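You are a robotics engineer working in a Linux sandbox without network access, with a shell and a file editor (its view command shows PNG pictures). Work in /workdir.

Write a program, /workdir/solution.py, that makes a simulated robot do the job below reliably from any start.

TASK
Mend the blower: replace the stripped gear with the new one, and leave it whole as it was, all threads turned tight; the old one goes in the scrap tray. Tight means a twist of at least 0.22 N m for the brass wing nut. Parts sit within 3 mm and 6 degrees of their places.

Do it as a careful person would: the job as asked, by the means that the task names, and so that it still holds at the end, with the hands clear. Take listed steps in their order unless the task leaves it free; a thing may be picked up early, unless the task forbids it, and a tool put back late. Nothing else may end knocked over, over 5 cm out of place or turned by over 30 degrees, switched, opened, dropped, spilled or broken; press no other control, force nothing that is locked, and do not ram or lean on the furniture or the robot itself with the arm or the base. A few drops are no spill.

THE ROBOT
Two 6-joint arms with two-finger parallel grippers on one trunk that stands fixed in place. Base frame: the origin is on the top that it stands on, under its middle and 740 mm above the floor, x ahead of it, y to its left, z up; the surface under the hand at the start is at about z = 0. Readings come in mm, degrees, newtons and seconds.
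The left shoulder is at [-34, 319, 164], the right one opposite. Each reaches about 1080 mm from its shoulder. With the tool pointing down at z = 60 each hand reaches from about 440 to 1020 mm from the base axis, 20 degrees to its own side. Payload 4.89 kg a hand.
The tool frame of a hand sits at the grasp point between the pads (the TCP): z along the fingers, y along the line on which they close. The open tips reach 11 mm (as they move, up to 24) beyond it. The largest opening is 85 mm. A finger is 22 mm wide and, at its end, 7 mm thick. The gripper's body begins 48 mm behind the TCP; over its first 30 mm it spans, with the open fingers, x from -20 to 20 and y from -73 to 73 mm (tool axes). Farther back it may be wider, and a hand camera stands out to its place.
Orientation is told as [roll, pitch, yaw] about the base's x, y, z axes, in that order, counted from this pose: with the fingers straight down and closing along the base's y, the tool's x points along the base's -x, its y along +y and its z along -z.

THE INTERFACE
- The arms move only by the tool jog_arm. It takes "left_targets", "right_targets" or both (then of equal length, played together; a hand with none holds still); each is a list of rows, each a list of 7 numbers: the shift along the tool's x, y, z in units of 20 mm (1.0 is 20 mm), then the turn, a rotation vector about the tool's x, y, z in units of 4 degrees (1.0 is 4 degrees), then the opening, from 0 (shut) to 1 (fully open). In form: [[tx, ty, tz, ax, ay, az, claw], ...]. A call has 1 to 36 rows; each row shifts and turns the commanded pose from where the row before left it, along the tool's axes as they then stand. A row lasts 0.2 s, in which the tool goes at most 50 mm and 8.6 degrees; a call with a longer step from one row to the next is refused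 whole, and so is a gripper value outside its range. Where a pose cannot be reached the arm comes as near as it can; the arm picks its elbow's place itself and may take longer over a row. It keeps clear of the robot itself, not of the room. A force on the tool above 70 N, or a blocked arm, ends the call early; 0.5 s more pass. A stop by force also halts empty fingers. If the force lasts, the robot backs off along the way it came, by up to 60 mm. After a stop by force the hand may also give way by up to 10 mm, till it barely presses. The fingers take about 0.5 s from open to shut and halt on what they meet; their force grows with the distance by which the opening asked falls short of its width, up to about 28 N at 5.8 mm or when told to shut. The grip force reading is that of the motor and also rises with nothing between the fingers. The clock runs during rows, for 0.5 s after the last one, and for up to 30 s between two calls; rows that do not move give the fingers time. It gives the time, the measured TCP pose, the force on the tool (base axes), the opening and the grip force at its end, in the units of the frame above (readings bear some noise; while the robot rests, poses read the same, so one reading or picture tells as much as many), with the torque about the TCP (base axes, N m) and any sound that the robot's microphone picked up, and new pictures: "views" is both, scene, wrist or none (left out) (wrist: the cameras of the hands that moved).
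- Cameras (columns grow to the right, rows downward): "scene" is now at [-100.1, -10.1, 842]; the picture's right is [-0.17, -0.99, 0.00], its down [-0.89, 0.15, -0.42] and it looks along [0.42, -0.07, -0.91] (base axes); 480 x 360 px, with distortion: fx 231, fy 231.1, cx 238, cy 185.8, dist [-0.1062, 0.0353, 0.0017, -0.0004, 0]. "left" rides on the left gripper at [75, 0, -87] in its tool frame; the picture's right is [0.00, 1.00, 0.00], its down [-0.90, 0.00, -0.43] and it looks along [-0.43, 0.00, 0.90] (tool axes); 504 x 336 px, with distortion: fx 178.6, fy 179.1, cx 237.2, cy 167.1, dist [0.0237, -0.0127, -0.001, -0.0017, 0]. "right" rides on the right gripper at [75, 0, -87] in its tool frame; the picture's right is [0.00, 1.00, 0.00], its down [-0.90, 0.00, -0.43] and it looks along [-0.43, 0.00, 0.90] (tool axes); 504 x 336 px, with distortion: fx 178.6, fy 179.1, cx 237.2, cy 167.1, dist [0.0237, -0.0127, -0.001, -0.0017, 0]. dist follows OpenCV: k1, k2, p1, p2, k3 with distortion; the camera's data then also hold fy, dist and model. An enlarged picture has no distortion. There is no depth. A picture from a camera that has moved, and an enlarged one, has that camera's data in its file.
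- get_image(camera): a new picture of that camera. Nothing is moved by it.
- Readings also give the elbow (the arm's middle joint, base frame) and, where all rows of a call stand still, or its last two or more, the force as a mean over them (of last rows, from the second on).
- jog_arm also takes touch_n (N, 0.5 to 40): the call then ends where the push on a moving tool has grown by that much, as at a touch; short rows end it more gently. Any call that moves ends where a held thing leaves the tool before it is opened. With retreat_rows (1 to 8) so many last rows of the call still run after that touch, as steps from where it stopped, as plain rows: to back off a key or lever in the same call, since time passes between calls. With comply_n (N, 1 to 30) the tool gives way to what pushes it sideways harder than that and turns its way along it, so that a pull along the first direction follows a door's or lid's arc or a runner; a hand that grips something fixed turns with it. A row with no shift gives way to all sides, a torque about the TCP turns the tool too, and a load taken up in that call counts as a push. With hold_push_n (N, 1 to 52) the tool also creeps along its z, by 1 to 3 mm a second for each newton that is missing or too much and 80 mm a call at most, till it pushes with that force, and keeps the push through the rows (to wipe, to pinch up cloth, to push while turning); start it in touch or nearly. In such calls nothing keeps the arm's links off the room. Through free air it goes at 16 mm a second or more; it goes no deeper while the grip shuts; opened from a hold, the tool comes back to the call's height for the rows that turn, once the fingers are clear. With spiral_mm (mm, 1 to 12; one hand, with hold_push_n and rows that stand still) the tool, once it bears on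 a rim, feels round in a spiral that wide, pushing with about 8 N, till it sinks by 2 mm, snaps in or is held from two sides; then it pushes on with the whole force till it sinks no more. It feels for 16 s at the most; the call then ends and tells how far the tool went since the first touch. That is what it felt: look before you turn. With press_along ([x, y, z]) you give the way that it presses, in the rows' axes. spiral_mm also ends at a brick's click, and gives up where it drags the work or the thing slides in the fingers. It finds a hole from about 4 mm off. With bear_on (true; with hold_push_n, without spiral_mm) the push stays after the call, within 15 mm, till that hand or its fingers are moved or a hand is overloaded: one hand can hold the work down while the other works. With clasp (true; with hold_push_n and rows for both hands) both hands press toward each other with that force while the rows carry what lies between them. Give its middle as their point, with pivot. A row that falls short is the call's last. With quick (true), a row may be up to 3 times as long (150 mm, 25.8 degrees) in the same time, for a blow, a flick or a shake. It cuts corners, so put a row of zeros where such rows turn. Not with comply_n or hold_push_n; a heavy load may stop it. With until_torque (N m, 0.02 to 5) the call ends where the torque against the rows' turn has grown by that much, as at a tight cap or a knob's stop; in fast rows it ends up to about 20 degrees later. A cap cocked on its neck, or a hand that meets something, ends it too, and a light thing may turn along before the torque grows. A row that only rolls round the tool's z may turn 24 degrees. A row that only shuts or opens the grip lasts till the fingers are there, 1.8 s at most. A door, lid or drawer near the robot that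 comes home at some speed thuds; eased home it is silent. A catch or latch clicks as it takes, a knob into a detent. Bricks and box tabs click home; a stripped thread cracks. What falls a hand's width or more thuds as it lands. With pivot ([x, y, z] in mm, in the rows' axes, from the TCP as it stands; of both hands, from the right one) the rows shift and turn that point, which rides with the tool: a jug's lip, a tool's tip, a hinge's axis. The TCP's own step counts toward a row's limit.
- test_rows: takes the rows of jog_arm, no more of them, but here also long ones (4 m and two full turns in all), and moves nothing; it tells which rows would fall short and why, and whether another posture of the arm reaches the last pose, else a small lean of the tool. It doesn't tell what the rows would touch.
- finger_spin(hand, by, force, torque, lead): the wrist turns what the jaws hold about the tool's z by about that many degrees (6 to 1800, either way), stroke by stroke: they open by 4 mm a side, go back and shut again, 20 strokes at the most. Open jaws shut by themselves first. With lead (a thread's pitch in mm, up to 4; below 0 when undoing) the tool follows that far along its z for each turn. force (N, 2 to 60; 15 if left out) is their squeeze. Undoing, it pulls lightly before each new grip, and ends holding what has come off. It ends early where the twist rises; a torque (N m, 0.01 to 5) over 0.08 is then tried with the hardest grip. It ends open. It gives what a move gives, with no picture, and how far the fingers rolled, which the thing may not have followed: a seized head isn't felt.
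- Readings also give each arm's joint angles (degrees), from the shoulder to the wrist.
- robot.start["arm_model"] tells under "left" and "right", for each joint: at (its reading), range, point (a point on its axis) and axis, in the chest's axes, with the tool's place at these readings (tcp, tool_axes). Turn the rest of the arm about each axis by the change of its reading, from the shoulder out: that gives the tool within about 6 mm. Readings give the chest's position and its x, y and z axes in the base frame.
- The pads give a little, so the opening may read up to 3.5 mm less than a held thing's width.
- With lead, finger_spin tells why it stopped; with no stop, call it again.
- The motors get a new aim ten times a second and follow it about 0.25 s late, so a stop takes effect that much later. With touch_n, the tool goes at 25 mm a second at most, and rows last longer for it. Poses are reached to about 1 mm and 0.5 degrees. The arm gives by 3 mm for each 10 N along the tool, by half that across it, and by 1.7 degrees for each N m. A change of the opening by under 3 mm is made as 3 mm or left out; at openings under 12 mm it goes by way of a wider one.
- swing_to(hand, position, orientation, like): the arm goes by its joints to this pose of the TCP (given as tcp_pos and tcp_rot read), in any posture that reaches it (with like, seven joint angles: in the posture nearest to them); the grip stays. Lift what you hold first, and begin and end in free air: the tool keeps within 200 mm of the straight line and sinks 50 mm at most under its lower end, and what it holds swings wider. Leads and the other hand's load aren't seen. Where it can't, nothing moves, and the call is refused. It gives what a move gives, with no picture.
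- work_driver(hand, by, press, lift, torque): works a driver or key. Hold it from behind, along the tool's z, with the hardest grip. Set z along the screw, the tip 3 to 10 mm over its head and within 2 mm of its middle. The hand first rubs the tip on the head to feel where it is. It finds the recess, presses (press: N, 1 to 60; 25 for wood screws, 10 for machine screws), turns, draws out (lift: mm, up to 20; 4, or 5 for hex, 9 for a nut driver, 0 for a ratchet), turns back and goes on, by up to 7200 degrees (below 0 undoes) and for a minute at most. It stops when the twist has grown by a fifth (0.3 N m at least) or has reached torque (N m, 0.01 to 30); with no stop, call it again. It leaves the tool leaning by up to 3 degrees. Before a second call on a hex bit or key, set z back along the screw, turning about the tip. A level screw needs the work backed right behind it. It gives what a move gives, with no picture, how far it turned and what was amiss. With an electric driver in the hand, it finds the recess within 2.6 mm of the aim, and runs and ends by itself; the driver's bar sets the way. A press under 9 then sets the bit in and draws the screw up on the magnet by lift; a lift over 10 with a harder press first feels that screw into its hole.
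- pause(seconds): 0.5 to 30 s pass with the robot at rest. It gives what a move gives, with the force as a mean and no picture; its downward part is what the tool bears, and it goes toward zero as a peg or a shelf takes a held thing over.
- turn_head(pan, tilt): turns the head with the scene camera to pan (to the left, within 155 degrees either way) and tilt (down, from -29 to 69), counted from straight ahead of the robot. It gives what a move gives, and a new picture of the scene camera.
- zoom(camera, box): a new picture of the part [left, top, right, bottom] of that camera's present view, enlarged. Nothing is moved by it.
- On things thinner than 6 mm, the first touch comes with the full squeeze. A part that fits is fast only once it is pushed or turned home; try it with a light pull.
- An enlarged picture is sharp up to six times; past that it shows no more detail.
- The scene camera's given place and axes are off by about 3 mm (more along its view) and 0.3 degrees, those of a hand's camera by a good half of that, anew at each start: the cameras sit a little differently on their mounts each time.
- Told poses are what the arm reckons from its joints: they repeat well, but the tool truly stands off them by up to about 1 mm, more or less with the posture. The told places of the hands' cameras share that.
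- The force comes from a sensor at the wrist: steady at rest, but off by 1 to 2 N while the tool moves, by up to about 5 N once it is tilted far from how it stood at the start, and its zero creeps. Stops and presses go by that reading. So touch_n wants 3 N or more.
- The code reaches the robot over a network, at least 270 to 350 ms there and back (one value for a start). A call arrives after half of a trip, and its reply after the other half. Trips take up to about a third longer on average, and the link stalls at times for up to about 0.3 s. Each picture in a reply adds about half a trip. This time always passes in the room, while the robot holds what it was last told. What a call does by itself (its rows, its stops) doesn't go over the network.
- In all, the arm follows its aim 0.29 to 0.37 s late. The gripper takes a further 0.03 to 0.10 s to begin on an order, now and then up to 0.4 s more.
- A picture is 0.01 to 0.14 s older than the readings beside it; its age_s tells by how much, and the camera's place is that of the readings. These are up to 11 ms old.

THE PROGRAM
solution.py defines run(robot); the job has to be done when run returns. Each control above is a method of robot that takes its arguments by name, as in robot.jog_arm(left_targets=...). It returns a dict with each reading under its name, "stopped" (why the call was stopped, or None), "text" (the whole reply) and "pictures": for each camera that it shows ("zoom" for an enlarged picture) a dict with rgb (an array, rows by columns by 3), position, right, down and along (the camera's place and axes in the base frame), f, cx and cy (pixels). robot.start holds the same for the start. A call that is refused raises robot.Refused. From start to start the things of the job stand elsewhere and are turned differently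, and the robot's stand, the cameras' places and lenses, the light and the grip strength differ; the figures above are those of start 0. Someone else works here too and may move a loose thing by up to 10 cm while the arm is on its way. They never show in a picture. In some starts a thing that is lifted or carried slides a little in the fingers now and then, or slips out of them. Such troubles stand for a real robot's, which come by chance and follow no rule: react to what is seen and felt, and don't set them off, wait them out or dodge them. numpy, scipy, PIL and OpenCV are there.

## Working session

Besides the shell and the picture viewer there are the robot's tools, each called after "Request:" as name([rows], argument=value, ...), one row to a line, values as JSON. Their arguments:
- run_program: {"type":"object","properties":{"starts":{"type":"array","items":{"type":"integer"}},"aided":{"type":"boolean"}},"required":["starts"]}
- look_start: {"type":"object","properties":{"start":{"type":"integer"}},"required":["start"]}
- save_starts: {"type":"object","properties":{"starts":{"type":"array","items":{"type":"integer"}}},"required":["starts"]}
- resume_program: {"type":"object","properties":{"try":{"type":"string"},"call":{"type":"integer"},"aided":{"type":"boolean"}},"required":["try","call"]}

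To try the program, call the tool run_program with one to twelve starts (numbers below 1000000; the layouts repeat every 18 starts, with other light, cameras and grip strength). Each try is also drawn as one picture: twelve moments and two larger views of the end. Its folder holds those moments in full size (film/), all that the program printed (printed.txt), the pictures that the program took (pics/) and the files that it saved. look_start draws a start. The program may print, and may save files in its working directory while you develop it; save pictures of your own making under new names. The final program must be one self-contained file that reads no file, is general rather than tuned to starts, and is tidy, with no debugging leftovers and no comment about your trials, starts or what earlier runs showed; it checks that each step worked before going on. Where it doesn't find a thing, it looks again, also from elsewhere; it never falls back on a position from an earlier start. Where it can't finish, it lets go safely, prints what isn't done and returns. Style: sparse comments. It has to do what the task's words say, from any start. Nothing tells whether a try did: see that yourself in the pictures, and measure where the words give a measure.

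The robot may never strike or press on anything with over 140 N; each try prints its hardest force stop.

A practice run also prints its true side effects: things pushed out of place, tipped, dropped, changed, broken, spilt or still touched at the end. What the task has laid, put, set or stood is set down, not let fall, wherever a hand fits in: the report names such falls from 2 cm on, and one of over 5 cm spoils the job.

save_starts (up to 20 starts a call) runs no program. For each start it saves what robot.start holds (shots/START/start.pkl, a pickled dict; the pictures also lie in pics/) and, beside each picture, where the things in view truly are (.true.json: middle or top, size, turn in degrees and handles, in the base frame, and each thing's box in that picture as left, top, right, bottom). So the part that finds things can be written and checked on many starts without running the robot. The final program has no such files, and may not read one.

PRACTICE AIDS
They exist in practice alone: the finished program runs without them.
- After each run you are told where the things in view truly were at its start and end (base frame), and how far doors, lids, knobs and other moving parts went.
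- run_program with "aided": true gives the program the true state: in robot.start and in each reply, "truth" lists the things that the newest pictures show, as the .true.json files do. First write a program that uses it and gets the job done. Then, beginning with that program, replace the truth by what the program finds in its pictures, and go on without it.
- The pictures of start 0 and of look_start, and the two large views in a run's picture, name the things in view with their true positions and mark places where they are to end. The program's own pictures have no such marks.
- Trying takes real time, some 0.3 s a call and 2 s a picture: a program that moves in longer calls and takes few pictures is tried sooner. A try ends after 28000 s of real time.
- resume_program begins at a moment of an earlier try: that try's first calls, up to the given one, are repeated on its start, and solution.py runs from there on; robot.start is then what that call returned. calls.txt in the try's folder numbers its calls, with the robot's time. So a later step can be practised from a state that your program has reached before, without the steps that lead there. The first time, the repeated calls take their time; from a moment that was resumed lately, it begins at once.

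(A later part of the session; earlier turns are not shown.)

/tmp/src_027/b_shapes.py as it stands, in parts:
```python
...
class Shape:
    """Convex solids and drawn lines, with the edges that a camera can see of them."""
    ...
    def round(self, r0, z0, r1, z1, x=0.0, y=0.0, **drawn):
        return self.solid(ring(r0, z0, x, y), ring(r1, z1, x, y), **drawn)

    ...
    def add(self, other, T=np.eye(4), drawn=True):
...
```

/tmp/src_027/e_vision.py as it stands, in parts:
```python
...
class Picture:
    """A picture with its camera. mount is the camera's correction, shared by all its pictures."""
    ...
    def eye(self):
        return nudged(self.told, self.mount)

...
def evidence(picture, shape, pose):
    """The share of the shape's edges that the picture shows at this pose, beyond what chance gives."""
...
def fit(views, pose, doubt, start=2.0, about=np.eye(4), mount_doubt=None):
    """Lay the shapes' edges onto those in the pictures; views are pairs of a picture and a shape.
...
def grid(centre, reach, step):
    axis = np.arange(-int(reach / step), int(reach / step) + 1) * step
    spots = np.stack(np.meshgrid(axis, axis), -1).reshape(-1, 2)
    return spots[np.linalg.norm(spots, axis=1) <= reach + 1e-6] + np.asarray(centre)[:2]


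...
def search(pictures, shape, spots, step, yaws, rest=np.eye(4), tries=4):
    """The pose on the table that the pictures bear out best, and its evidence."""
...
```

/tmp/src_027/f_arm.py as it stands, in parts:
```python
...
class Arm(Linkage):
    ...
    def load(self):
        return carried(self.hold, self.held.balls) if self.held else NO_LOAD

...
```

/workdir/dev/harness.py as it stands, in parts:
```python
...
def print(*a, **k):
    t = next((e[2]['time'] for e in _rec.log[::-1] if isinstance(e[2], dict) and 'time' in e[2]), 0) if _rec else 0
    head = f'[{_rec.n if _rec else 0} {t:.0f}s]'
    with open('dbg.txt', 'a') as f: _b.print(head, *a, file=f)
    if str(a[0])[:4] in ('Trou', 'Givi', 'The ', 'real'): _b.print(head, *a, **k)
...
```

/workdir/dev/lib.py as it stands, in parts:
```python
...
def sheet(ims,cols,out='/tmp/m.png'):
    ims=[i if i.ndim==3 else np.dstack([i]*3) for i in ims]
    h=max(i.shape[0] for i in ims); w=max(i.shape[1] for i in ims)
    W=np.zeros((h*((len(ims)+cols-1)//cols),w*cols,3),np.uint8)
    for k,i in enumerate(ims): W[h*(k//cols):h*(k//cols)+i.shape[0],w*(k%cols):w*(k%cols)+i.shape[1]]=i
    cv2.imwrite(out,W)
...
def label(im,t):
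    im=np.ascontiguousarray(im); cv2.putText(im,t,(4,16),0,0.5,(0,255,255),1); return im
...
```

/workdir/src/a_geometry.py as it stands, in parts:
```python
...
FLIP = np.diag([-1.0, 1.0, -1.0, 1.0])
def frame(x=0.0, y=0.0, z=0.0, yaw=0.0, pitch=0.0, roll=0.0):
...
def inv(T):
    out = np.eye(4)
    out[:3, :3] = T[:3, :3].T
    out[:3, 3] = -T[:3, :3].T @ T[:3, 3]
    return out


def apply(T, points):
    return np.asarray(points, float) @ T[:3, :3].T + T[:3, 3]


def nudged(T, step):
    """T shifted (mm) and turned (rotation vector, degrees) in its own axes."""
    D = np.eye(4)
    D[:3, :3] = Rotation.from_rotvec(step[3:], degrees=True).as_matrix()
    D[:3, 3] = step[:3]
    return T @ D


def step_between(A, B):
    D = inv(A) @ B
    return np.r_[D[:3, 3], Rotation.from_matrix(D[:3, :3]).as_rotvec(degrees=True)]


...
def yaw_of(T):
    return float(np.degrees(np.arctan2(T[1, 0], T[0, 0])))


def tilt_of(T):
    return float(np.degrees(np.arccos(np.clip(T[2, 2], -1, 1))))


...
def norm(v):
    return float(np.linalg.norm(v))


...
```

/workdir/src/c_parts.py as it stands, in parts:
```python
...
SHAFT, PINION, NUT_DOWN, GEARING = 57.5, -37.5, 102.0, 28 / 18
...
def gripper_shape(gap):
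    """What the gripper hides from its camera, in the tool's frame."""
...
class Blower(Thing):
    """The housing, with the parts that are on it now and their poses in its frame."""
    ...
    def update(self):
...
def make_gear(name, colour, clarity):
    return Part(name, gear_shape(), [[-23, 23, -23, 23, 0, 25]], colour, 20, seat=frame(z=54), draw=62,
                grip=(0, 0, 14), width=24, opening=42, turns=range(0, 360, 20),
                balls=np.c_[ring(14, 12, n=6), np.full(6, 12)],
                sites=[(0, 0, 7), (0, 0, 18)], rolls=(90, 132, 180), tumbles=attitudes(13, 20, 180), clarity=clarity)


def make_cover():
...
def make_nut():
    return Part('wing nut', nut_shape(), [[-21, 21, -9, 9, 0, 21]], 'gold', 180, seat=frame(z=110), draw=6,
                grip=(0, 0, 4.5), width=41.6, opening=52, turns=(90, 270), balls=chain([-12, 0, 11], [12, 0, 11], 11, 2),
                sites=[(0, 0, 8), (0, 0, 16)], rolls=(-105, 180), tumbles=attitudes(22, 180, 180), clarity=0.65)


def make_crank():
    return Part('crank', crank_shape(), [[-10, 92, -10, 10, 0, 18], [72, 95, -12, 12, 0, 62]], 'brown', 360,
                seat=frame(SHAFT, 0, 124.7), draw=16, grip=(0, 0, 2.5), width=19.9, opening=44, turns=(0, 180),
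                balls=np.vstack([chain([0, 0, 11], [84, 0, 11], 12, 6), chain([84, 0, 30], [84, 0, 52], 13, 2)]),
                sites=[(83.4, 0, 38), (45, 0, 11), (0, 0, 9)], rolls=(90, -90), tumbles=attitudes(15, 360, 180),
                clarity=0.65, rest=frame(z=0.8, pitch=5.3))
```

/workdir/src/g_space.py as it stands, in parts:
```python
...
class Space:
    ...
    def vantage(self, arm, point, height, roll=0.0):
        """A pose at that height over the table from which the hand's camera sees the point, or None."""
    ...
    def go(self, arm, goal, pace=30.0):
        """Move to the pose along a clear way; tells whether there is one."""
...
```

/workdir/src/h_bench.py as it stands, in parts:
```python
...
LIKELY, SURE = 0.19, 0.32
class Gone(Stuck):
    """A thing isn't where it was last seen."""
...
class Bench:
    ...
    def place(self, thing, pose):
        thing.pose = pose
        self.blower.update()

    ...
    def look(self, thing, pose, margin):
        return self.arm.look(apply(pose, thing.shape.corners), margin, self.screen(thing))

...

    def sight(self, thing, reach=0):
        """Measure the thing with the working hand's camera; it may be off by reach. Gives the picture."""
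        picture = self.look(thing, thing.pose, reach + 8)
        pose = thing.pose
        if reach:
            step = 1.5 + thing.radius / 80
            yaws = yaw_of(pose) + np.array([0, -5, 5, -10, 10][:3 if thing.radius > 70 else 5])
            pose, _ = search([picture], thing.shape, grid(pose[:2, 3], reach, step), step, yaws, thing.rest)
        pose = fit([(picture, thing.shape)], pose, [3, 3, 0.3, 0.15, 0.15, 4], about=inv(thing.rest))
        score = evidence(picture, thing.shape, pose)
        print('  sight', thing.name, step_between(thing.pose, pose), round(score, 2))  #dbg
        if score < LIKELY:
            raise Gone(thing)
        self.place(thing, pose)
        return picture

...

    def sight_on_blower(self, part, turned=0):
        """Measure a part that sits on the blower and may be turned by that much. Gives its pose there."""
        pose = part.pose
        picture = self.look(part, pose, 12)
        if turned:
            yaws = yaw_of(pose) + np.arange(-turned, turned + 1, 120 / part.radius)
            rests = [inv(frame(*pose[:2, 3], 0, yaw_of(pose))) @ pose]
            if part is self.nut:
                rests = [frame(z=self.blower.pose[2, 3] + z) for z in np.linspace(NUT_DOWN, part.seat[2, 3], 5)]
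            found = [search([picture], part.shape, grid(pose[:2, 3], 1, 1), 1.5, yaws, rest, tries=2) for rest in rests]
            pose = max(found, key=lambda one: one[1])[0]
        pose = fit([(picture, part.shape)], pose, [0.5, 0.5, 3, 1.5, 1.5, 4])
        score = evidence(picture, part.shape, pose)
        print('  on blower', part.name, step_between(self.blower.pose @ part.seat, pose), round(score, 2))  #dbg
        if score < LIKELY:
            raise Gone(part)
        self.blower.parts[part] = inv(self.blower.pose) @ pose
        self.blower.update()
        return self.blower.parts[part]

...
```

```bash
cd /workdir; sed -n 1,34p runs/042_start361/calls.txt | cut -c1-170; ls runs/042_start361/pics | head -60 | tr '\n' ' '; ls runs/042_start361; cat runs/042_start361/pics/019_zoom.json; nproc
```

```text
1 2.6 s swing_to
2 5.1 s swing_to
3 6.5 s turn_head
4 7.1 s zoom
5 8.6 s test_rows
6 10.5 s jog_arm
7 10.8 s test_rows
8 13.7 s jog_arm
9 15.1 s turn_head
10 19.2 s turn_head
11 20.0 s zoom
12 22.1 s turn_head
13 22.8 s zoom
14 23.8 s test_rows
15 29.6 s jog_arm
16 30.0 s zoom
17 31.1 s test_rows
18 34.9 s jog_arm
19 35.2 s zoom
20 36.3 s test_rows
21 40.1 s jog_arm
22 40.5 s zoom
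23 42.4 s jog_arm
24 44.2 s jog_arm
25 44.6 s test_rows
26 48.4 s jog_arm
27 48.8 s get_image
28 49.5 s zoom
29 51.1 s test_rows
30 54.9 s jog_arm
31 55.2 s zoom
32 56.3 s test_rows
33 60.1 s jog_arm
34 60.4 s zoom
000_left.json 000_left.png 000_right.json 000_right.png 000_scene.json 000_scene.png 004_scene.json 004_scene.png 005_zoom.json 005_zoom.png 011_scene.json 011_scene.png 012_scene.json 012_scene.png 013_zoom.json 013_zoom.png 014_scene.json 014_scene.png 015_zoom.json 015_zoom.png 019_zoom.json 019_zoom.png 023_zoom.json 023_zoom.png 027_zoom.json 027_zoom.png 033_left.json 033_left.png 034_zoom.json 034_zoom.png 038_zoom.json 038_zoom.png 042_zoom.json 042_zoom.png 046_zoom.json 046_zoom.png 052_left.json 052_left.png 053_zoom.json 053_zoom.png 057_zoom.json 057_zoom.png 061_zoom.json 061_zoom.png 065_zoom.json 065_zoom.png 071_left.json 071_left.png 072_zoom.json 072_zoom.png 076_zoom.json 076_zoom.png 079_zoom.json 079_zoom.png 083_zoom.json 083_zoom.png 089_left.json 089_left.png 091_zoom.json 091_zoom.png calls.txt
film
film.png
pics
printed.txt
solution.py
{"position": [421.2, -103.3, 313.8], "right": [0.5011, -0.8653, -0.0085], "down": [-0.7792, -0.4554, 0.4306], "along": [-0.3765, -0.2092, -0.9025], "f": 326.7, "cx": 224.1, "cy": 206.2, "age_s": 0.026}2
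```

```bash
cd /workdir; cat runs/042_start367/printed.txt; awk '$0 ~ /stop/ || NR>=195' runs/042_start367/calls.txt | cut -c1-200 | sed -n 1,140p
```

```text
Trouble: the wing nut has slipped out.
Trouble: the wing nut has slipped out.
The blower is mended.
195 462.9 s zoom
196 464.6 s jog_arm
197 466.2 s jog_arm
198 467.9 s jog_arm
199 470.3 s jog_arm
200 470.7 s zoom
201 471.4 s test_rows
202 476.7 s jog_arm
203 477.1 s zoom
204 478.3 s test_rows
205 481.3 s jog_arm
206 481.7 s zoom
207 484.1 s jog_arm
208 485.5 s jog_arm
209 492.0 s jog_arm
210 493.6 s jog_arm
211 496.4 s jog_arm
212 497.8 s jog_arm
213 500.3 s jog_arm
214 500.7 s zoom
215 501.8 s zoom
216 502.6 s test_rows
217 506.6 s jog_arm
218 507.0 s zoom
219 511.7 s jog_arm
220 512.1 s zoom
221 513.7 s jog_arm
222 516.4 s jog_arm
223 518.4 s jog_arm
224 520.5 s jog_arm
225 522.0 s jog_arm
226 526.7 s jog_arm
227 527.1 s test_rows
228 529.1 s jog_arm
229 529.5 s get_image
230 530.1 s zoom
231 533.6 s test_rows
232 537.0 s jog_arm
233 537.4 s zoom
234 538.1 s test_rows
235 544.1 s jog_arm
236 544.5 s zoom
237 558.0 s test_rows
238 561.3 s jog_arm
239 562.7 s jog_arm
240 569.7 s jog_arm
241 571.7 s jog_arm
242 576.4 s jog_arm
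243 576.8 s test_rows
244 579.6 s jog_arm
245 581.5 s jog_arm
246 586.1 s jog_arm
247 586.6 s test_rows
248 589.3 s jog_arm
249 589.7 s get_image
250 590.3 s zoom
251 593.6 s test_rows
252 596.8 s jog_arm
253 597.2 s zoom
254 597.8 s test_rows
255 603.0 s jog_arm
256 603.4 s zoom
257 616.7 s test_rows
258 623.1 s jog_arm
259 630.4 s jog_arm
260 632.4 s jog_arm
261 637.1 s jog_arm
262 637.5 s test_rows
263 643.0 s jog_arm
264 649.8 s jog_arm
265 651.3 s jog_arm
266 653.7 s jog_arm
267 654.2 s test_rows
268 657.2 s jog_arm
269 657.5 s get_image
270 658.2 s zoom
271 661.2 s test_rows
272 664.4 s jog_arm
273 664.8 s zoom
274 665.3 s test_rows
275 670.8 s jog_arm
276 671.1 s zoom
277 682.4 s test_rows
278 685.4 s jog_arm
279 685.8 s zoom
280 690.3 s jog_arm
281 690.7 s zoom
282 692.4 s jog_arm
283 695.0 s jog_arm
284 697.1 s jog_arm
285 699.6 s jog_arm
286 700.0 s zoom
287 700.7 s test_rows
288 705.7 s jog_arm
289 706.1 s zoom
290 706.7 s zoom
291 711.7 s jog_arm
292 713.1 s jog_arm
293 714.5 s jog_arm
294 717.5 s jog_arm
295 718.9 s jog_arm
296 721.4 s jog_arm
297 721.8 s zoom
298 722.9 s zoom
299 723.5 s test_rows
300 729.4 s jog_arm
301 729.7 s zoom
302 730.9 s zoom
303 734.3 s jog_arm
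304 737.9 s jog_arm
305 740.5 s jog_arm
306 742.0 s jog_arm
307 744.0 s jog_arm
308 745.2 s jog_arm
309 748.8 s jog_arm
310 753.5 s jog_arm
311 756.7 s jog_arm
312 761.4 s jog_arm
313 765.8 s jog_arm
314 770.5 s jog_arm
315 773.6 s jog_arm
316 778.3 s jog_arm
317 781.3 s jog_arm
318 786.0 s jog_arm
319 789.2 s jog_arm
320 793.9 s jog_arm
321 797.2 s jog_arm
322 801.9 s jog_arm
323 805.1 s jog_arm
324 809.1 s jog_arm
325 812.1 s jog_arm
326 817.4 s jog_arm
327 821.8 s jog_arm
328 826.9 s jog_arm
329 829.9 s jog_arm
330 834.9 s jog_arm
331 842.1 s jog_arm
332 846.8 s jog_arm
333 848.4 s jog_arm
334 852.4 s jog_arm
```

```bash
cd /workdir; cp -r src /tmp/src_042; python - <<'EOF'
p='src/h_bench.py'; s=open(p).read()
old=s[s.index("    def sight(self, thing, reach=0):"):s.index("    def sight_on_blower")]
new='''    def measure(self, thing, reach, afloat=False):
        """A picture from the working hand, and the thing's pose in it: off by reach at most, and afloat in height too."""
        picture = self.look(thing, thing.pose, reach + 8)
        views, pose, about = [(picture, thing.shape)], thing.pose, inv(thing.rest)
        if reach:
            step = 1.5 + thing.radius / 80
            yaws = yaw_of(pose) + np.array([0, -5, 5, -10, 10][:3 if thing.radius > 70 else 5])
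            pose, _ = search([picture], thing.shape, grid(pose[:2, 3], reach, step), step, yaws, thing.rest)
        pose = fit(views, pose, [3, 3, 0.3, 0.15, 0.15, 4], about=about)
        for start in (3.0, 3.0, 1.5) if afloat else ():
            pose = fit(views, pose, [3, 3, 3, 0.15, 0.15, 4], start, about)
        score = evidence(picture, thing.shape, pose)
        print('  sight', thing.name, step_between(thing.pose, pose), round(score, 2))  #dbg
        if score < LIKELY:
            raise Gone(thing)
        return picture, pose

    def sight(self, thing, reach=0):
        self.place(thing, self.measure(thing, reach)[1])

    def calibrate(self, thing):
        """Find how the hand's camera sits on its mount, from views of the thing at several rolls."""
        arm, pictures, seen = self.arm, [], []
        top = max(thing.shape.corners[:, 2].max(), 60)
        arm.opening = 85
        for roll, above in ((-100, 45), (0, 95), (100, 45)):
            pose = self.space.vantage(arm, apply(thing.pose, thing.shape.corners.mean(0)), top + above, roll)
            if pose is not None and self.space.go(arm, pose):
                picture, pose = self.measure(thing, 25, afloat=True)
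                flat = pose @ inv(thing.rest)
                self.place(thing, frame(*flat[:2, 3], 0, yaw_of(flat)) @ thing.rest)
                pictures.append(picture)
                seen.append(flat[:3, 3])
        if len(pictures) > 1:
            slopes = np.vstack([np.c_[np.eye(3, 2), -picture.told[:3, :3]] for picture in pictures])
            prior = np.c_[np.zeros((3, 2)), 0.1 * np.eye(3)]
            found = np.linalg.lstsq(np.vstack([slopes, prior]), np.r_[np.ravel(seen), np.zeros(3)], rcond=None)[0]
            mount = arm.camera.mount
            mount[:3] += found[2:]
            pose = frame(*(found[:2] - seen[-1][:2])) @ thing.pose
            for start in (3.0, 1.0):
                pose = fit([(picture, thing.shape) for picture in pictures], pose, [3, 3, 0.1, 0.1, 0.1, 3], start,
                           inv(thing.rest), mount_doubt=[3, 3, 3, 0.25, 0.25, 0.25])
            print('mount', arm.name, arm.camera.mount, [round(evidence(p, thing.shape, pose), 2) for p in pictures], pose[:3, 3], round(yaw_of(pose), 2), round(tilt_of(pose), 2))  #dbg
            if min(evidence(picture, thing.shape, pose) for picture in pictures) < LIKELY or norm(mount[:3]) > 14:
                mount[:] = 0
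                raise Gone(thing)
            self.place(thing, pose)
            arm.calibrated = True

'''
s=s.replace(old,new); open(p,'w').write(s)
EOF
grep -n "self.sight(" src/*.py; sed -n 1,203p src/c_parts.py | grep -n "rest\|def \|class " | head -60; ls runs | tail -50 | tr '\n' ' '
```

```text
src/i_job.py:155:        self.sight(base, 25)
src/i_job.py:171:            self.sight(part)
src/i_job.py:234:                return self.seek(part) if blind else self.sight(part, 25)
src/i_job.py:250:                    self.sight(target, 25)
src/i_job.py:254:                    self.sight(target, 25)
src/i_job.py:491:        self.sight(self.tray, 10)
src/i_job.py:495:        self.sight(self.blower, 10)
src/i_job.py:516:        self.sight(self.blower, 10)
9:def toothed(count, disc, tip, z0, z1, half):
19:def gear_shape():
24:def cover_shape():
29:def nut_shape():
36:def crank_shape():
41:def walls(x0, x1, y0, y1, z0, z1, thick):
46:def tray_shape():
51:def leaflet_shape():
57:def housing_shape(covered):
69:def fan_shape():
75:def fingertip(gap):
80:def gripper_shape(gap):
89:class Thing:
92:    def __init__(self, name, shape, boxes, colour=None, period=360):
98:        self.rest = np.eye(4)
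101:    def distances(self, balls):
106:    def alike(self, pose):
110:class Part(Thing):
120:    def __init__(self, *thing, seat, draw, grip, width, opening, turns, balls, sites, rolls, tumbles, clarity,
121:                 pull=None, spread=14, rest=np.eye(4)):
123:        self.seat, self.draw, self.pull, self.clarity, self.rest = seat, draw, pull or grip, clarity, rest
127:        self.lies = [rest, *(raised(T, -apply(T, self.shape.corners)[:, 2].min()) for T in rolled)]
129:    def fills(self, gap):
133:    def grasp(self, turn, lean=0.0, seated=False):
139:class Blower(Thing):
142:    def __init__(self, parts):
148:    def update(self):
162:def chain(a, b, radius, n):
167:def make_leaflet():
171:def make_tray():
176:def make_gear(name, colour, clarity):
183:def make_cover():
192:def make_nut():
198:def make_crank():
203:                clarity=0.65, rest=frame(z=0.8, pitch=5.3))
038_start422 038_start423 039_start424 039_start425 039_start426 039_start427 039_start428 039_start430 039_start431 039_start432 039_start433 039_start434 039_start435 039_start436 040_start329 040_start333 040_start334 040_start335 040_start336 040_start337 040_start338 040_start340 040_start341 040_start342 040_start343 040_start344 041_start345 041_start346 041_start347 041_start348 041_start349 041_start350 041_start351 041_start352 041_start353 041_start354 041_start355 041_start356 042_start356 042_start358 042_start359 042_start360 042_start361 042_start362 042_start363 042_start364 042_start365 042_start366 042_start367 042_start368 
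```

```bash
cd /workdir; cat > dev/t_cal.py <<'EOF'
import sys, glob, os
SRC=sys.argv[1]
import pickle, json, time
for _f in sorted(glob.glob(SRC+'/*.py')): exec(compile(''.join(l for l in open(_f) if not l.rstrip().endswith('#dbg')), _f, 'exec'))
np.set_printoptions(precision=2, suppress=True, linewidth=200)
def truths(i):
    T={}
    for f in glob.glob(f'/workdir/shots/{i}/pics/*.true.json'):
        for t in json.load(open(f))['things']: T[t['name']]=t
    return T
def blower(covered):
    old,cover,nut,crank=make_gear('stripped gear','brown',.35),make_cover(),make_nut(),make_crank()
    P={old:old.seat}
    if covered: P.update({cover:cover.seat,nut:frame(z=NUT_DOWN),crank:crank.seat@frame(pitch=3)})
    return Blower(P)
class O: pass
class Fake(Bench):
    def __init__(s,datas,B,shift):
        s.blower=B; s.datas=list(datas); s.shift=shift
        s.arm=O(); s.arm.camera=O(); s.arm.camera.mount=np.zeros(6); s.arm.calibrated=False; s.arm.name='x'
        s.space=O(); s.space.vantage=lambda *a: np.eye(4); s.space.go=lambda *a: True
    def look(s,thing,pose,margin):
        d=s.datas.pop(0); p=Picture(d,s.arm.camera.mount); p.told=nudged(p.told,s.shift)
        tool=Picture(d).told@inv(BR)
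        p.screen=Shape().add(gripper_shape(85),tool,drawn=False)
        return p
def data(f):
    j=json.load(open(f[:-4]+'.json')); j['rgb']=cv2.imread(f)[...,::-1]; return j
j=json.load(open('/workdir/start0/pics/000_left.json')); j['rgb']=np.zeros((9,9,3),np.uint8)
BR=inv(frame(383.1,-63.2,329.6)@FLIP)@Picture(j).told
def case(d):
    Z=sorted(glob.glob(d+'/pics/*_zoom.png')); hand=[f for f in Z if json.load(open(f[:-4]+'.json'))['position'][2]<600]
    n=[int(os.path.basename(f)[:3]) for f in hand]
    k=next(k for k in range(len(n)) if n[k+2]-n[k]==8)
    B=blower(1); f=Z[0]; p=Picture(data(f))
    return [data(f) for f in hand[k:k+3]],p
LAY=pickle.load(open('/tmp/blow.pkl','rb')) if os.path.exists('/tmp/blow.pkl') else {}
rng=np.random.default_rng(5)
shifts=[np.zeros(6)]+[np.r_[v,0,0,0] for v in json.loads(sys.argv[2])]
for d in sys.argv[3:]:
    datas,scene=case(d); B=blower(1)
    if d not in LAY:
        e=scene.eye; ray=e[:3,:3]@np.r_[(scene.size/2-scene.centre)/scene.focal,1]; c=e[:3,3]+ray*(40-e[2,3])/ray[2]
        LAY[d]=search([scene],B.rough,grid(c,130,8),8,np.arange(0,360,8))[0]; pickle.dump(LAY,open('/tmp/blow.pkl','wb'))
    out=[]; base=None
    for sh in shifts:
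        B.pose=LAY[d].copy(); B.update(); F=Fake(datas,B,sh); t=time.time()
        try:
            F.calibrate(B); m=step_between(np.eye(4),nudged(nudged(np.eye(4),sh),F.arm.camera.mount))
            if base is None: base=m; out.append(f'{m} {B.pose[:2,3]}')
            else: out.append('%.1f/%.2f'%(norm((m-base)[:3]),norm((m-base)[3:])))
        except Gone: out.append('GONE%d'%(3-len(F.datas)))
    print(d[-12:],*out,flush=True)
EOF
D="$(ls -d runs/042_* )"; S='[[0,0,5],[0,0,-5],[4,-3,-3],[-4,3,4]]'
time python dev/t_cal.py src "$S" $D > /tmp/new.txt; cat /tmp/new.txt
```

```text
042_start356 [ 0.02 -0.32 -1.37  0.11 -0.06 -0.17] [ 192.69 -210.01] 0.0/0.00 0.0/0.00 0.0/0.00 0.0/0.00
042_start358 [-0.68  0.72  1.95 -0.03  0.02  0.02] [ 202.08 -214.9 ] 0.0/0.00 0.0/0.00 0.0/0.00 0.0/0.00
042_start359 [ 1.26 -0.61  0.68 -0.2  -0.06 -0.04] [224.16 -86.24] 0.0/0.00 0.0/0.00 0.0/0.00 0.0/0.00
042_start360 [-1.17 -1.27  4.89  0.04 -0.09 -0.05] [ 220.95 -216.97] 0.0/0.00 0.0/0.00 0.0/0.00 0.0/0.00
042_start361 [-0.73 -0.11  4.83 -0.11 -0.16 -0.07] [ 315.09 -103.53] 0.0/0.00 0.0/0.00 0.0/0.00 0.0/0.00
042_start362 GONE2 GONE2 GONE2 GONE2 GONE2
042_start363 [-0.01 -0.83 -2.52  0.05 -0.1  -0.04] [174.16   1.06] 0.0/0.00 0.0/0.00 0.0/0.00 0.0/0.00
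042_start364 [ 0.24  1.3   0.44 -0.12 -0.11 -0.07] [309.58 142.51] 0.0/0.00 0.0/0.00 0.0/0.00 0.0/0.00
042_start365 [ 0.26  1.52  2.79 -0.08 -0.15 -0.08] [208.73 105.07] 0.0/0.00 0.0/0.00 0.0/0.00 0.0/0.00
042_start366 [-2.06  1.32  0.08  0.09 -0.04 -0.03] [463.17 155.07] 0.0/0.00 0.0/0.00 0.0/0.00 0.0/0.00
042_start367 [1.77 1.67 1.08 0.14 0.05 0.03] [ 194.27 -202.74] 0.0/0.00 0.0/0.00 0.0/0.00 0.0/0.00
042_start368 [-0.97  1.08 -2.31  0.14  0.04  0.02] [337.53 157.68] 0.0/0.00 0.0/0.00 0.0/0.00 0.0/0.00
real	2m19.649s
user	2m16.721s
sys	0m1.467s
```

```bash
cd /workdir; cat runs/042_start362/printed.txt; ls runs/042_start362/pics/*.png | head -24 | xargs -n1 basename | tr '\n' ' '; S='[[0,0,5],[0,0,-5]]'; python dev/t_cal.py /tmp/src_042 "$S" runs/042_start36[0-5]; python - <<'EOF'
import pickle,numpy as np
L=pickle.load(open('/tmp/blow.pkl','rb')); T=L['runs/042_start362']; print(T[:3,3],np.degrees(np.arctan2(T[1,0],T[0,0])))
EOF
cd dev; python -c "
from lib import *
print({k:v for k,v in truths(2).items() if 'blower' in k})"
```

```text
The blower is mended.
000_left.png 000_right.png 000_scene.png 003_scene.png 004_zoom.png 008_scene.png 009_scene.png 010_zoom.png 011_scene.png 012_zoom.png 016_zoom.png 020_zoom.png 023_zoom.png 027_zoom.png 028_zoom.png 039_zoom.png 043_zoom.png 048_zoom.png 053_zoom.png 054_zoom.png 106_zoom.png 110_zoom.png 114_zoom.png 118_zoom.png 042_start360 [-1.19 -1.28  5.04  0.05 -0.09 -0.05] [ 220.99 -216.95] 0.4/0.02 GONE1
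042_start361 GONE3 [-0.71 -0.06  4.77 -0.11 -0.17 -0.07] [ 315.06 -103.48] GONE1
042_start362 GONE2 GONE2 GONE2
042_start363 [-0.04 -1.01 -2.23  0.04 -0.09 -0.04] [174.12   1.05] 0.1/0.01 1.4/0.01
042_start364 [ 0.22  1.17  0.69 -0.12 -0.11 -0.07] [309.61 142.52] 0.3/0.02 1.0/0.00
042_start365 [ 0.26  1.85  2.08 -0.08 -0.15 -0.08] [208.72 105.08] 1.8/0.01 0.5/0.01
[ 3.61274051e+02  1.54827139e+02 -5.34908403e-02] -142.93540680253008
{'blower housing': {'name': 'blower housing', 'centre': [378.0, 157.0, 58.0], 'size': [248.0, 171.0, 116.0], 'yaw': -143.0, 'tilt': 0, 'foot_top_z': [0.0, 116.0], 'box': [-20, -35, 112, 134]}}
```

```bash
cd /workdir; grep -B8 "^.*mount " runs/03[0-6]_*/printed.txt | grep -E "sight|mount" | awk '/mount/{print prev; print} {prev=$0}' | grep -A1 -v -E "sight blower|mount" | cut -c1-200 | head -60; cat dev/harness.py
```

```text
# ================= dev harness
import pickle as _pk, time as _time, os as _os, traceback as _tb
_real_run = run
class _Rec:
    def __init__(s, robot):
        s.robot, s.Refused, s.log, s.past, s.n = robot, robot.Refused, [], [], 0
        s.start = robot.start
        if REPLAY:
            old = _inflate(_pk.load(open(REPLAY[0], 'rb'))); s.start = old[0][2]; s.past = old[1:REPLAY[1] + 1]
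        s.log.append(('start', {}, s.start))
    def __getattr__(s, name):
        def call(**k):
            s.n += 1
            if s.past:
                n0, k0, r = s.past.pop(0)
                assert n0 == name, ('replay diverged', s.n, n0, name)
                s.log.append((n0, k0, r))
            else:
                try: r = getattr(s.robot, name)(**k)
                except s.Refused as e: r = e
                s.log.append((name, k, r if isinstance(r, dict) else str(r)))
            if not isinstance(r, dict): raise s.Refused(str(r))
            return r
        return call
import builtins as _b
_rec = None
def print(*a, **k):
    t = next((e[2]['time'] for e in _rec.log[::-1] if isinstance(e[2], dict) and 'time' in e[2]), 0) if _rec else 0
    head = f'[{_rec.n if _rec else 0} {t:.0f}s]'
    with open('dbg.txt', 'a') as f: _b.print(head, *a, file=f)
    if str(a[0])[:4] in ('Trou', 'Givi', 'The ', 'real'): _b.print(head, *a, **k)
def run(robot):
    global _rec
    np.set_printoptions(precision=2, suppress=True, linewidth=200)
    _rec = _Rec(robot); t0 = _time.time()
    try: _real_run(_rec)
    except Exception: print('Trouble BUG', _tb.format_exc())
    finally:
        for _, _, r in _rec.log:
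            if isinstance(r, dict):
                for p in (r.get('pictures') or {}).values():
                    if isinstance(p.get('rgb'), np.ndarray): p['png'] = cv2.imencode('.png', p.pop('rgb'))[1].tobytes()
        _pk.dump(_rec.log, open('log.pkl', 'wb'))
        print('real', round(_time.time() - t0), 'cpu', round(_time.process_time()))
def _inflate(log):
    for _, _, r in log:
        if isinstance(r, dict):
            for p in (r.get('pictures') or {}).values():
                if 'png' in p: p['rgb'] = cv2.imdecode(np.frombuffer(p.pop('png'), np.uint8), 1)
    return log
```

```bash
cd /workdir; grep -H -E "sight |mount " runs/0[23]*/dbg.txt | awk '/ mount /{ if (prev !~ /sight blower/) {print p3; print p2; print prev; print}} {p3=p2;p2=prev;prev=$0}' | cut -c1-210 | head -70
```

```text
runs/020_start220/dbg.txt:[132 337s]   sight new gear [-2.85  6.82 -0.75 -0.   -0.06  0.21] 0.49
runs/020_start220/dbg.txt:[135 343s]   sight new gear [-2.18  1.01  0.12  0.    0.05 -0.05] 0.52
runs/020_start220/dbg.txt:[138 349s]   sight new gear [-0.32 -2.6  -0.16  0.02 -0.   -0.07] 0.47
runs/020_start220/dbg.txt:[138 349s] mount left [ 1.25  2.23 -1.86  0.13 -0.23  0.04] [0.57, 0.57, 0.54] [ 214.05 -367.93   -0.79] 11.4 0.06
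runs/020_start222/dbg.txt:[139 341s]   sight new gear [2.95 0.6  0.72 0.01 0.01 0.25] 0.37
runs/020_start222/dbg.txt:[142 346s]   sight new gear [-1.33 -1.25 -0.12 -0.05  0.   -0.03] 0.4
runs/020_start222/dbg.txt:[145 351s]   sight new gear [ 1.54 -0.99  0.16  0.03 -0.03 -0.03] 0.36
runs/020_start222/dbg.txt:[145 351s] mount left [ 0.04 -0.99  4.59 -0.15  0.31  0.14] [0.55, 0.55, 0.55] [ 165.48 -286.62    0.76] -0.32 0.03
runs/021_start220/dbg.txt:[132 337s]   sight new gear [-2.85  6.82 -0.75 -0.   -0.06  0.21] 0.49
runs/021_start220/dbg.txt:[135 343s]   sight new gear [-2.18  1.01  0.12  0.    0.05 -0.05] 0.52
runs/021_start220/dbg.txt:[138 349s]   sight new gear [-0.32 -2.6  -0.16  0.02 -0.   -0.07] 0.47
runs/021_start220/dbg.txt:[138 349s] mount left [ 1.25  2.23 -1.86  0.13 -0.23  0.04] [0.57, 0.57, 0.54] [ 214.05 -367.93   -0.79] 11.4 0.06
runs/022_start220/dbg.txt:[132 337s]   sight new gear [-2.85  6.82 -0.75 -0.   -0.06  0.21] 0.49
runs/022_start220/dbg.txt:[135 343s]   sight new gear [-2.18  1.01  0.12  0.    0.05 -0.05] 0.52
runs/022_start220/dbg.txt:[138 349s]   sight new gear [-0.32 -2.6  -0.16  0.02 -0.   -0.07] 0.47
runs/022_start220/dbg.txt:[138 349s] mount left [ 1.25  2.23 -1.86  0.13 -0.23  0.04] [0.57, 0.57, 0.54] [ 214.05 -367.93   -0.79] 11.4 0.06
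runs/023_start238/dbg.txt:[135 337s]   sight new gear [ 1.26  0.8  -0.62  0.01 -0.02  0.13] 0.41
runs/023_start238/dbg.txt:[138 342s]   sight new gear [ 0.34  0.8   0.27 -0.02  0.01  0.04] 0.36
runs/023_start238/dbg.txt:[141 348s]   sight new gear [-0.79 -0.29 -0.21  0.03  0.   -0.03] 0.41
runs/023_start238/dbg.txt:[141 348s] mount left [-0.32  0.7  -1.56  0.04  0.01 -0.12] [0.45, 0.36, 0.45] [ 214.35 -367.66   -0.56] 11.54 0.04
runs/023_start240/dbg.txt:[148 346s]   sight new gear [-2.31 -4.73  0.21  0.02 -0.01  0.06] 0.46
runs/023_start240/dbg.txt:[151 352s]   sight new gear [ 4.61  0.28 -0.18 -0.04 -0.   -0.03] 0.49
runs/023_start240/dbg.txt:[154 356s]   sight new gear [ 0.22  3.2   0.13  0.01 -0.02 -0.01] 0.44
runs/023_start240/dbg.txt:[154 356s] mount left [-2.21 -2.57 -0.31 -0.24 -0.03 -0.01] [0.46, 0.49, 0.45] [ 165.99 -286.05    0.15] 19.75 0.05
runs/023_start243/dbg.txt:[150 374s]   sight new gear [0.44 1.29 0.56 0.02 0.02 0.28] 0.52
runs/023_start243/dbg.txt:[153 379s]   sight new gear [-1.01 -1.12 -0.11 -0.06  0.   -0.11] 0.5
runs/023_start243/dbg.txt:[156 386s]   sight new gear [ 1.4   0.26  0.15  0.09 -0.02 -0.04] 0.48
runs/023_start243/dbg.txt:[156 386s] mount left [-0.11  0.12  1.94  0.13  0.22  0.13] [0.56, 0.53, 0.53] [ 203.05 -371.27    0.58] 3.66 0.05
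runs/024_start220/dbg.txt:[132 337s]   sight new gear [-2.85  6.82 -0.75 -0.   -0.06  0.21] 0.49
runs/024_start220/dbg.txt:[135 343s]   sight new gear [-2.18  1.01  0.12  0.    0.05 -0.05] 0.52
runs/024_start220/dbg.txt:[138 349s]   sight new gear [-0.32 -2.6  -0.16  0.02 -0.   -0.07] 0.47
runs/024_start220/dbg.txt:[138 349s] mount left [ 1.25  2.23 -1.86  0.13 -0.23  0.04] [0.57, 0.57, 0.54] [ 214.05 -367.93   -0.79] 11.4 0.06
runs/026_start222/dbg.txt:[139 341s]   sight new gear [2.95 0.6  0.72 0.01 0.01 0.25] 0.37
runs/026_start222/dbg.txt:[142 346s]   sight new gear [-1.33 -1.25 -0.12 -0.05  0.   -0.03] 0.4
runs/026_start222/dbg.txt:[145 351s]   sight new gear [ 1.54 -0.99  0.16  0.03 -0.03 -0.03] 0.36
runs/026_start222/dbg.txt:[145 351s] mount left [ 0.04 -0.99  4.59 -0.15  0.31  0.14] [0.55, 0.55, 0.55] [ 165.48 -286.62    0.76] -0.32 0.03
runs/028_start247/dbg.txt:[138 326s]   sight new gear [-3.14 -0.83  0.64  0.03 -0.   -0.27] 0.38
runs/028_start247/dbg.txt:[141 332s]   sight new gear [-0.75 -1.39 -0.1  -0.05 -0.    0.12] 0.47
runs/028_start247/dbg.txt:[144 337s]   sight new gear [ 0.3  -1.85  0.53  0.01  0.   -0.05] 0.51
runs/028_start247/dbg.txt:[144 337s] mount left [ 0.96  0.25  3.63 -0.05  0.02  0.05] [0.52, 0.56, 0.66] [ 168.14 -339.95    1.07] 3.05 0.01
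runs/029_start258/dbg.txt:[138 330s]   sight new gear [-5.36 -0.6   0.26 -0.    0.02 -0.34] 0.52
runs/029_start258/dbg.txt:[141 335s]   sight new gear [ 0.02  0.08 -0.07 -0.04 -0.03 -0.01] 0.53
runs/029_start258/dbg.txt:[144 340s]   sight new gear [-0.41  0.04  0.16  0.03 -0.03  0.01] 0.54
runs/029_start258/dbg.txt:[144 340s] mount left [ 0.23  1.02  0.89  0.26 -0.09 -0.07] [0.53, 0.54, 0.55] [ 164.92 -286.69    0.36] -0.41 0.06
runs/029_start261/dbg.txt:[239 634s]   sight new gear [ 0.6   0.89  0.25 -0.02 -0.02  0.12] 0.46
runs/029_start261/dbg.txt:[242 639s]   sight new gear [-0.69 -1.02 -0.11 -0.05  0.03  0.17] 0.41
runs/029_start261/dbg.txt:[245 646s]   sight new gear [ 1.65  0.24 -0.07  0.05 -0.01 -0.15] 0.46
runs/029_start261/dbg.txt:[245 646s] mount left [ 0.02 -0.51  0.43 -0.07  0.24 -0.18] [0.47, 0.41, 0.46] [ 203.69 -371.41    0.04] 3.81 0.09
runs/029_start265/dbg.txt:[138 327s]   sight new gear [-7.75  1.71  0.51 -0.    0.02  0.32] 0.39
runs/029_start265/dbg.txt:[141 332s]   sight new gear [ 1.55 -1.79 -0.12 -0.04 -0.03 -0.08] 0.43
runs/029_start265/dbg.txt:[144 338s]   sight new gear [0.41 0.4  0.46 0.04 0.01 0.11] 0.51
runs/029_start265/dbg.txt:[144 338s] mount left [ 1.56 -0.65  2.2   0.04 -0.27  0.06] [0.45, 0.48, 0.6] [ 168.06 -340.89    0.87] 3.39 0.04
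runs/031_start261/dbg.txt:[171 397s]   sight new gear [ 0.49  1.18  0.2   0.   -0.03 -0.03] 0.45
runs/031_start261/dbg.txt:[174 402s]   sight new gear [-0.57 -1.33 -0.12 -0.07  0.04  0.31] 0.4
runs/031_start261/dbg.txt:[177 408s]   sight new gear [ 1.43  0.14  0.04  0.03  0.01 -0.23] 0.44
runs/031_start261/dbg.txt:[177 408s] mount left [ 0.89 -0.06  0.33  0.03 -0.04  0.14] [0.45, 0.39, 0.45] [ 203.57 -371.08    0.1 ] 3.46 0.09
runs/031_start274/dbg.txt:[135 322s]   sight new gear [-2.47 -3.07  0.44 -0.01  0.01  0.65] 0.47
runs/031_start274/dbg.txt:[138 327s]   sight new gear [ 0.46  1.4  -0.05 -0.04  0.02  0.02] 0.49
runs/031_start274/dbg.txt:[141 332s]   sight new gear [-1.25  0.3   0.12  0.08 -0.05 -0.02] 0.49
runs/031_start274/dbg.txt:[141 332s] mount left [-0.87 -0.12  1.61 -0.02  0.03 -0.15] [0.5, 0.51, 0.52] [ 213.64 -368.8     0.51] 11.67 0.04
runs/031_start276/dbg.txt:[143 332s]   sight new gear [ 0.36 -0.8   0.47 -0.01  0.03  0.03] 0.44
runs/031_start276/dbg.txt:[146 337s]   sight new gear [ 0.22  2.89 -0.22 -0.04 -0.04 -0.02] 0.37
runs/031_start276/dbg.txt:[149 341s]   sight new gear [-2.18  0.41  0.26  0.04 -0.    0.  ] 0.48
runs/031_start276/dbg.txt:[149 341s] mount left [-1.89  0.99  1.61  0.1   0.04  0.02] [0.48, 0.41, 0.51] [ 165.79 -286.45    0.52] -0.36 0.03
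runs/033_start279/dbg.txt:[135 318s]   sight new gear [-1.17  4.64 -0.19 -0.02 -0.06  0.11] 0.48
runs/033_start279/dbg.txt:[138 323s]   sight new gear [-1.85 -0.4   0.05  0.02  0.04 -0.07] 0.43
runs/033_start279/dbg.txt:[141 330s]   sight new gear [ 1.57 -1.87  0.   -0.03  0.    0.02] 0.49
runs/033_start279/dbg.txt:[141 330s] mount left [ 1.12  0.34 -0.31 -0.16 -0.04 -0.05] [0.49, 0.41, 0.48] [ 202.44 -371.35   -0.14] 3.56 0.07
runs/033_start283/dbg.txt:[140 325s]   sight new gear [ 7.02 -2.49 -0.12  0.01 -0.02  0.08] 0.46
runs/033_start283/dbg.txt:[143 330s]   sight new gear [ 0.59  3.66 -0.05 -0.01  0.01  0.08] 0.47
```

```bash
cd /workdir; cat > dev/t_cal2.py <<'EOF'
import sys,re
sys.argv=[sys.argv[0],sys.argv[1],'[]']
exec(open('/workdir/dev/t_cal.py').read())
def loadlog(d):
    log=pickle.load(open(d+'/log.pkl','rb')); return log
for d in sorted(glob.glob('/workdir/runs/03[1-6]_*'))+['/workdir/runs/020_start222','/workdir/runs/028_start247']:
    if not os.path.exists(d+'/dbg.txt'): continue
    L=[l for l in open(d+'/dbg.txt') if ' sight ' in l or ' mount ' in l]
    for i,l in enumerate(L):
        if ' mount ' in l and 'blower' not in L[i-1]:
            name=re.search(r'sight (.*?) \[',L[i-1]).group(1)
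            ns=[int(x[1:].split()[0]) for x in L[i-3:i]]
            log=loadlog(d); datas=[]
            for n in ns:
                p=dict(log[n][2]['pictures']['zoom']); p['rgb']=cv2.imdecode(np.frombuffer(p.pop('png'),np.uint8),1); datas.append(p)
            G=re.findall(r'\[([^\[\]]*)\]',l); xyz=np.array(G[-1].split(),float); yaw=float(l.split(']')[-1].split()[0])
            out=[]; base=None
            for sh in [np.zeros(6)]+[np.r_[v,0,0,0] for v in ([0,0,5],[0,0,-5],[-4,3,4])]:
                P={'cover':make_cover,'wing nut':make_nut,'crank':make_crank}.get(name,lambda:make_gear(name,'gold',.5))()
                P.pose=frame(xyz[0]+4,xyz[1]-3,0,yaw+2)@P.rest
                B=blower(0); B.pose=np.eye(4); F=Fake(datas,B,sh)
                try:
                    F.calibrate(P); m=step_between(np.eye(4),nudged(nudged(np.eye(4),sh),F.arm.camera.mount))
                    if base is None: base=m; out.append(f'{m} {P.pose[:3,3]}')
                    else: out.append('%.1f/%.2f'%(norm((m-base)[:3]),norm((m-base)[3:])))
                except Gone: out.append('GONE%d'%(3-len(F.datas)))
            print(d[-12:],name,'| old',G[1],xyz,'| new',*out,flush=True)
EOF
time python dev/t_cal2.py src
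```

```text
031_start261 new gear | old  0.89 -0.06  0.33  0.03 -0.04  0.14 [ 203.57 -371.08    0.1 ] | new [ 0.87 -0.09  0.41  0.04 -0.03  0.14] [ 203.58 -371.07   -0.  ] 0.0/0.00 0.0/0.00 0.0/0.00
031_start274 new gear | old -0.87 -0.12  1.61 -0.02  0.03 -0.15 [ 213.64 -368.8     0.51] | new [-0.87 -0.35  2.04 -0.03  0.03 -0.15] [ 213.63 -368.81   -0.  ] 0.1/0.03 0.0/0.00 0.0/0.00
031_start276 new gear | old -1.89  0.99  1.61  0.1   0.04  0.02 [ 165.79 -286.45    0.52] | new [-1.89  0.79  2.08  0.11  0.04  0.02] [ 165.78 -286.45   -0.  ] 0.0/0.00 0.0/0.00 0.0/0.00
033_start279 new gear | old  1.12  0.34 -0.31 -0.16 -0.04 -0.05 [ 202.44 -371.35   -0.14] | new [ 1.11  0.41 -0.45 -0.16 -0.04 -0.05] [ 202.44 -371.34    0.  ] 0.0/0.00 0.0/0.00 0.0/0.00
033_start283 new gear | old -2.36  0.51 -0.08 -0.09  0.03 -0.02 [ 168.37 -340.16   -0.09] | new [-2.33  0.59 -0.2  -0.08  0.02 -0.02] [ 168.36 -340.16    0.  ] 0.1/0.02 0.1/0.02 0.0/0.00
033_start290 new gear | old -0.08 -0.34 -1.68  0.12 -0.2  -0.1  [ 219.66 -252.27   -0.47] | new [-0.1  -0.16 -2.12  0.12 -0.19 -0.1 ] [ 219.67 -252.27    0.  ] 0.1/0.01 0.0/0.00 0.0/0.00
034_start292 new gear | old -0.16  0.19 -0.69  0.09 -0.21 -0.1  [ 214.37 -367.94   -0.12] | new [-0.17  0.26 -0.81  0.09 -0.21 -0.1 ] [ 214.37 -367.94    0.  ] 0.0/0.00 0.0/0.00 0.0/0.00
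034_start294 new gear | old  1.04 -1.33 -2.82 -0.01 -0.11 -0.03 [ 165.05 -286.53   -0.71] | new [ 0.96 -1.13 -3.64 -0.04 -0.09 -0.03] [ 165.08 -286.54    0.  ] 0.2/0.04 0.2/0.04 0.2/0.04
034_start297 new gear | old  1.56  0.01  1.76  0.07 -0.01  0.15 [ 202.15 -371.07    0.56] | new [ 1.56 -0.23  2.27  0.07 -0.01  0.15] [ 202.15 -371.08   -0.  ] 0.0/0.00 0.0/0.00 0.0/0.00
034_start319 new gear | old  0.39  0.68  1.94  0.15 -0.15 -0.03 [ 167.41 -340.78    0.71] | new [ 0.38  0.38  2.59  0.15 -0.15 -0.04] [ 167.42 -340.79    0.  ] 0.0/0.00 0.1/0.02 0.0/0.01
020_start222 new gear | old  0.04 -0.99  4.59 -0.15  0.31  0.14 [ 165.48 -286.62    0.76] | new [ 0.04 -1.31  5.29 -0.14  0.31  0.14] [ 165.48 -286.62    0.  ] 0.0/0.00 0.0/0.00 0.0/0.00
028_start247 new gear | old  0.96  0.25  3.63 -0.05  0.02  0.05 [ 168.14 -339.95    1.07] | new [ 0.94 -0.21  4.59 -0.05  0.02  0.06] [ 168.14 -339.94    0.  ] 0.0/0.00 0.0/0.00 0.0/0.00
real	1m39.456s
user	1m38.637s
sys	0m0.835s
```

```bash
cd /workdir; ls runs/042_start367/film; cd dev; python - <<'EOF'
from lib import *
import os
d='/workdir/runs/042_start367/pics/'
F=sorted(f for f in os.listdir(d) if f.endswith('png'))
# picture numbers run ahead of call numbers
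print(len(F)); 
sel=[f for f in F if 255<=int(f[:3])<=345]
print(sel)
for f in sel: print(f, json.load(open(d+f[:-4]+'.json'))['position'])
EOF
```

```text
00_0s.png
01_33s.png
02_69s.png
03_94s.png
04_140s.png
05_204s.png
06_292s.png
07_414s.png
08_589s.png
09_692s.png
10_812s.png
11_936s.png
86
['257_zoom.png', '259_zoom.png', '269_left.png', '270_zoom.png', '273_zoom.png', '276_zoom.png', '291_left.png', '292_zoom.png', '295_zoom.png', '298_zoom.png', '313_left.png', '314_zoom.png', '317_zoom.png', '320_zoom.png', '323_zoom.png', '325_zoom.png', '331_zoom.png', '334_zoom.png', '335_zoom.png', '342_zoom.png', '343_zoom.png']
257_zoom.png [316.1, 96.2, 199.5]
259_zoom.png [316.3, 96.1, 135.9]
269_left.png [318.2, 99.1, 377.9]
270_zoom.png [318.2, 99.2, 377.8]
273_zoom.png [381.2, 131.2, 219.4]
276_zoom.png [299.5, 7.8, 219.6]
291_left.png [287.6, 120.4, 376.7]
292_zoom.png [287.6, 120.4, 376.6]
295_zoom.png [377.3, 153.0, 219.5]
298_zoom.png [298.9, 27.5, 218.9]
313_left.png [315.8, 100.5, 377.4]
314_zoom.png [315.8, 100.5, 377.3]
317_zoom.png [408.3, 129.5, 218.9]
320_zoom.png [330.4, 4.1, 218.2]
323_zoom.png [309.3, 82.9, 200.3]
325_zoom.png [308.7, 83.1, 136.6]
331_zoom.png [309.7, 83.5, 199.6]
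334_zoom.png [265.1, -187.1, 310.2]
335_zoom.png [264.9, -187.1, 310.3]
342_zoom.png [265.0, -187.7, 310.1]
343_zoom.png [265.0, -187.7, 310.1]
```

```bash
cd /workdir/dev; python - <<'EOF'
from lib import *
d='/workdir/runs/042_start367/pics/'
ims=[label(cv2.resize(cv2.imread(d+f),(504,336)),f) for f in ['259_zoom.png', '269_left.png', '273_zoom.png', '276_zoom.png', '291_left.png', '295_zoom.png', '298_zoom.png', '313_left.png', '317_zoom.png']]
sheet(ims,3)
EOF
cat /workdir/dev/x_slip.py | head -30
```

```text
_jog, _run0, _box = Arm.jog, run, {}
def _slipjog(self, rows, **options):
    part = self.held
    if part and self.opening == 0 and self.gap > 3 and not part.astray and _box['left'].get(part.name, 0) > 0 and not (part.name == 'wing nut' and part in _box['job'].blower.parts):
        hits = np.nonzero(_box['rng'].random(len(rows)) < 1 / 55)[0]
        if len(hits) and 'hold_push_n' not in options:
            if hits[0]:
                stopped = _jog(self, rows[:hits[0]], **options)
                if stopped: return stopped
            _box['left'][part.name] -= 1
            print('Trouble DROP', part.name, np.round((inv(_box['job'].blower.pose) @ self.at @ self.hold)[:3, 3]))
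            self.opening = min(85, self.gap + 9)
            _jog(self, [self.row()] * 3)
            self.opening = 0
            return _jog(self, [self.row()] * 2) or _jog(self, rows[hits[0]:], **options)
    return _jog(self, rows, **options)
Arm.jog = _slipjog
_init = Job.__init__
def _init2(self, robot):
    _init(self, robot)
    rng = np.random.default_rng(int(robot.start['pictures']['scene']['rgb'].astype(np.int64).sum()) % 100000)
    _box.update(job=self, rng=rng, left={p.name: int(rng.random() < (0.4 if p is self.cover else 0.75)) for p in self.parts})
Job.__init__ = _init2
_file = Bench.file
def _file2(self, part, pose):
    for e in _rec.log[::-1][:4]:
        for t in (e[2].get('truth', []) if isinstance(e[2], dict) else []):
            if t['name'].endswith(part.name):
                print('truth', part.name, 'err', np.round(apply(pose, part.middle) - np.array(t.get('centre') or t.get('top')), 1), 'true tilt', t.get('tilt'), 'found', round(tilt_of(pose)))
                return _file(self, part, pose)
```

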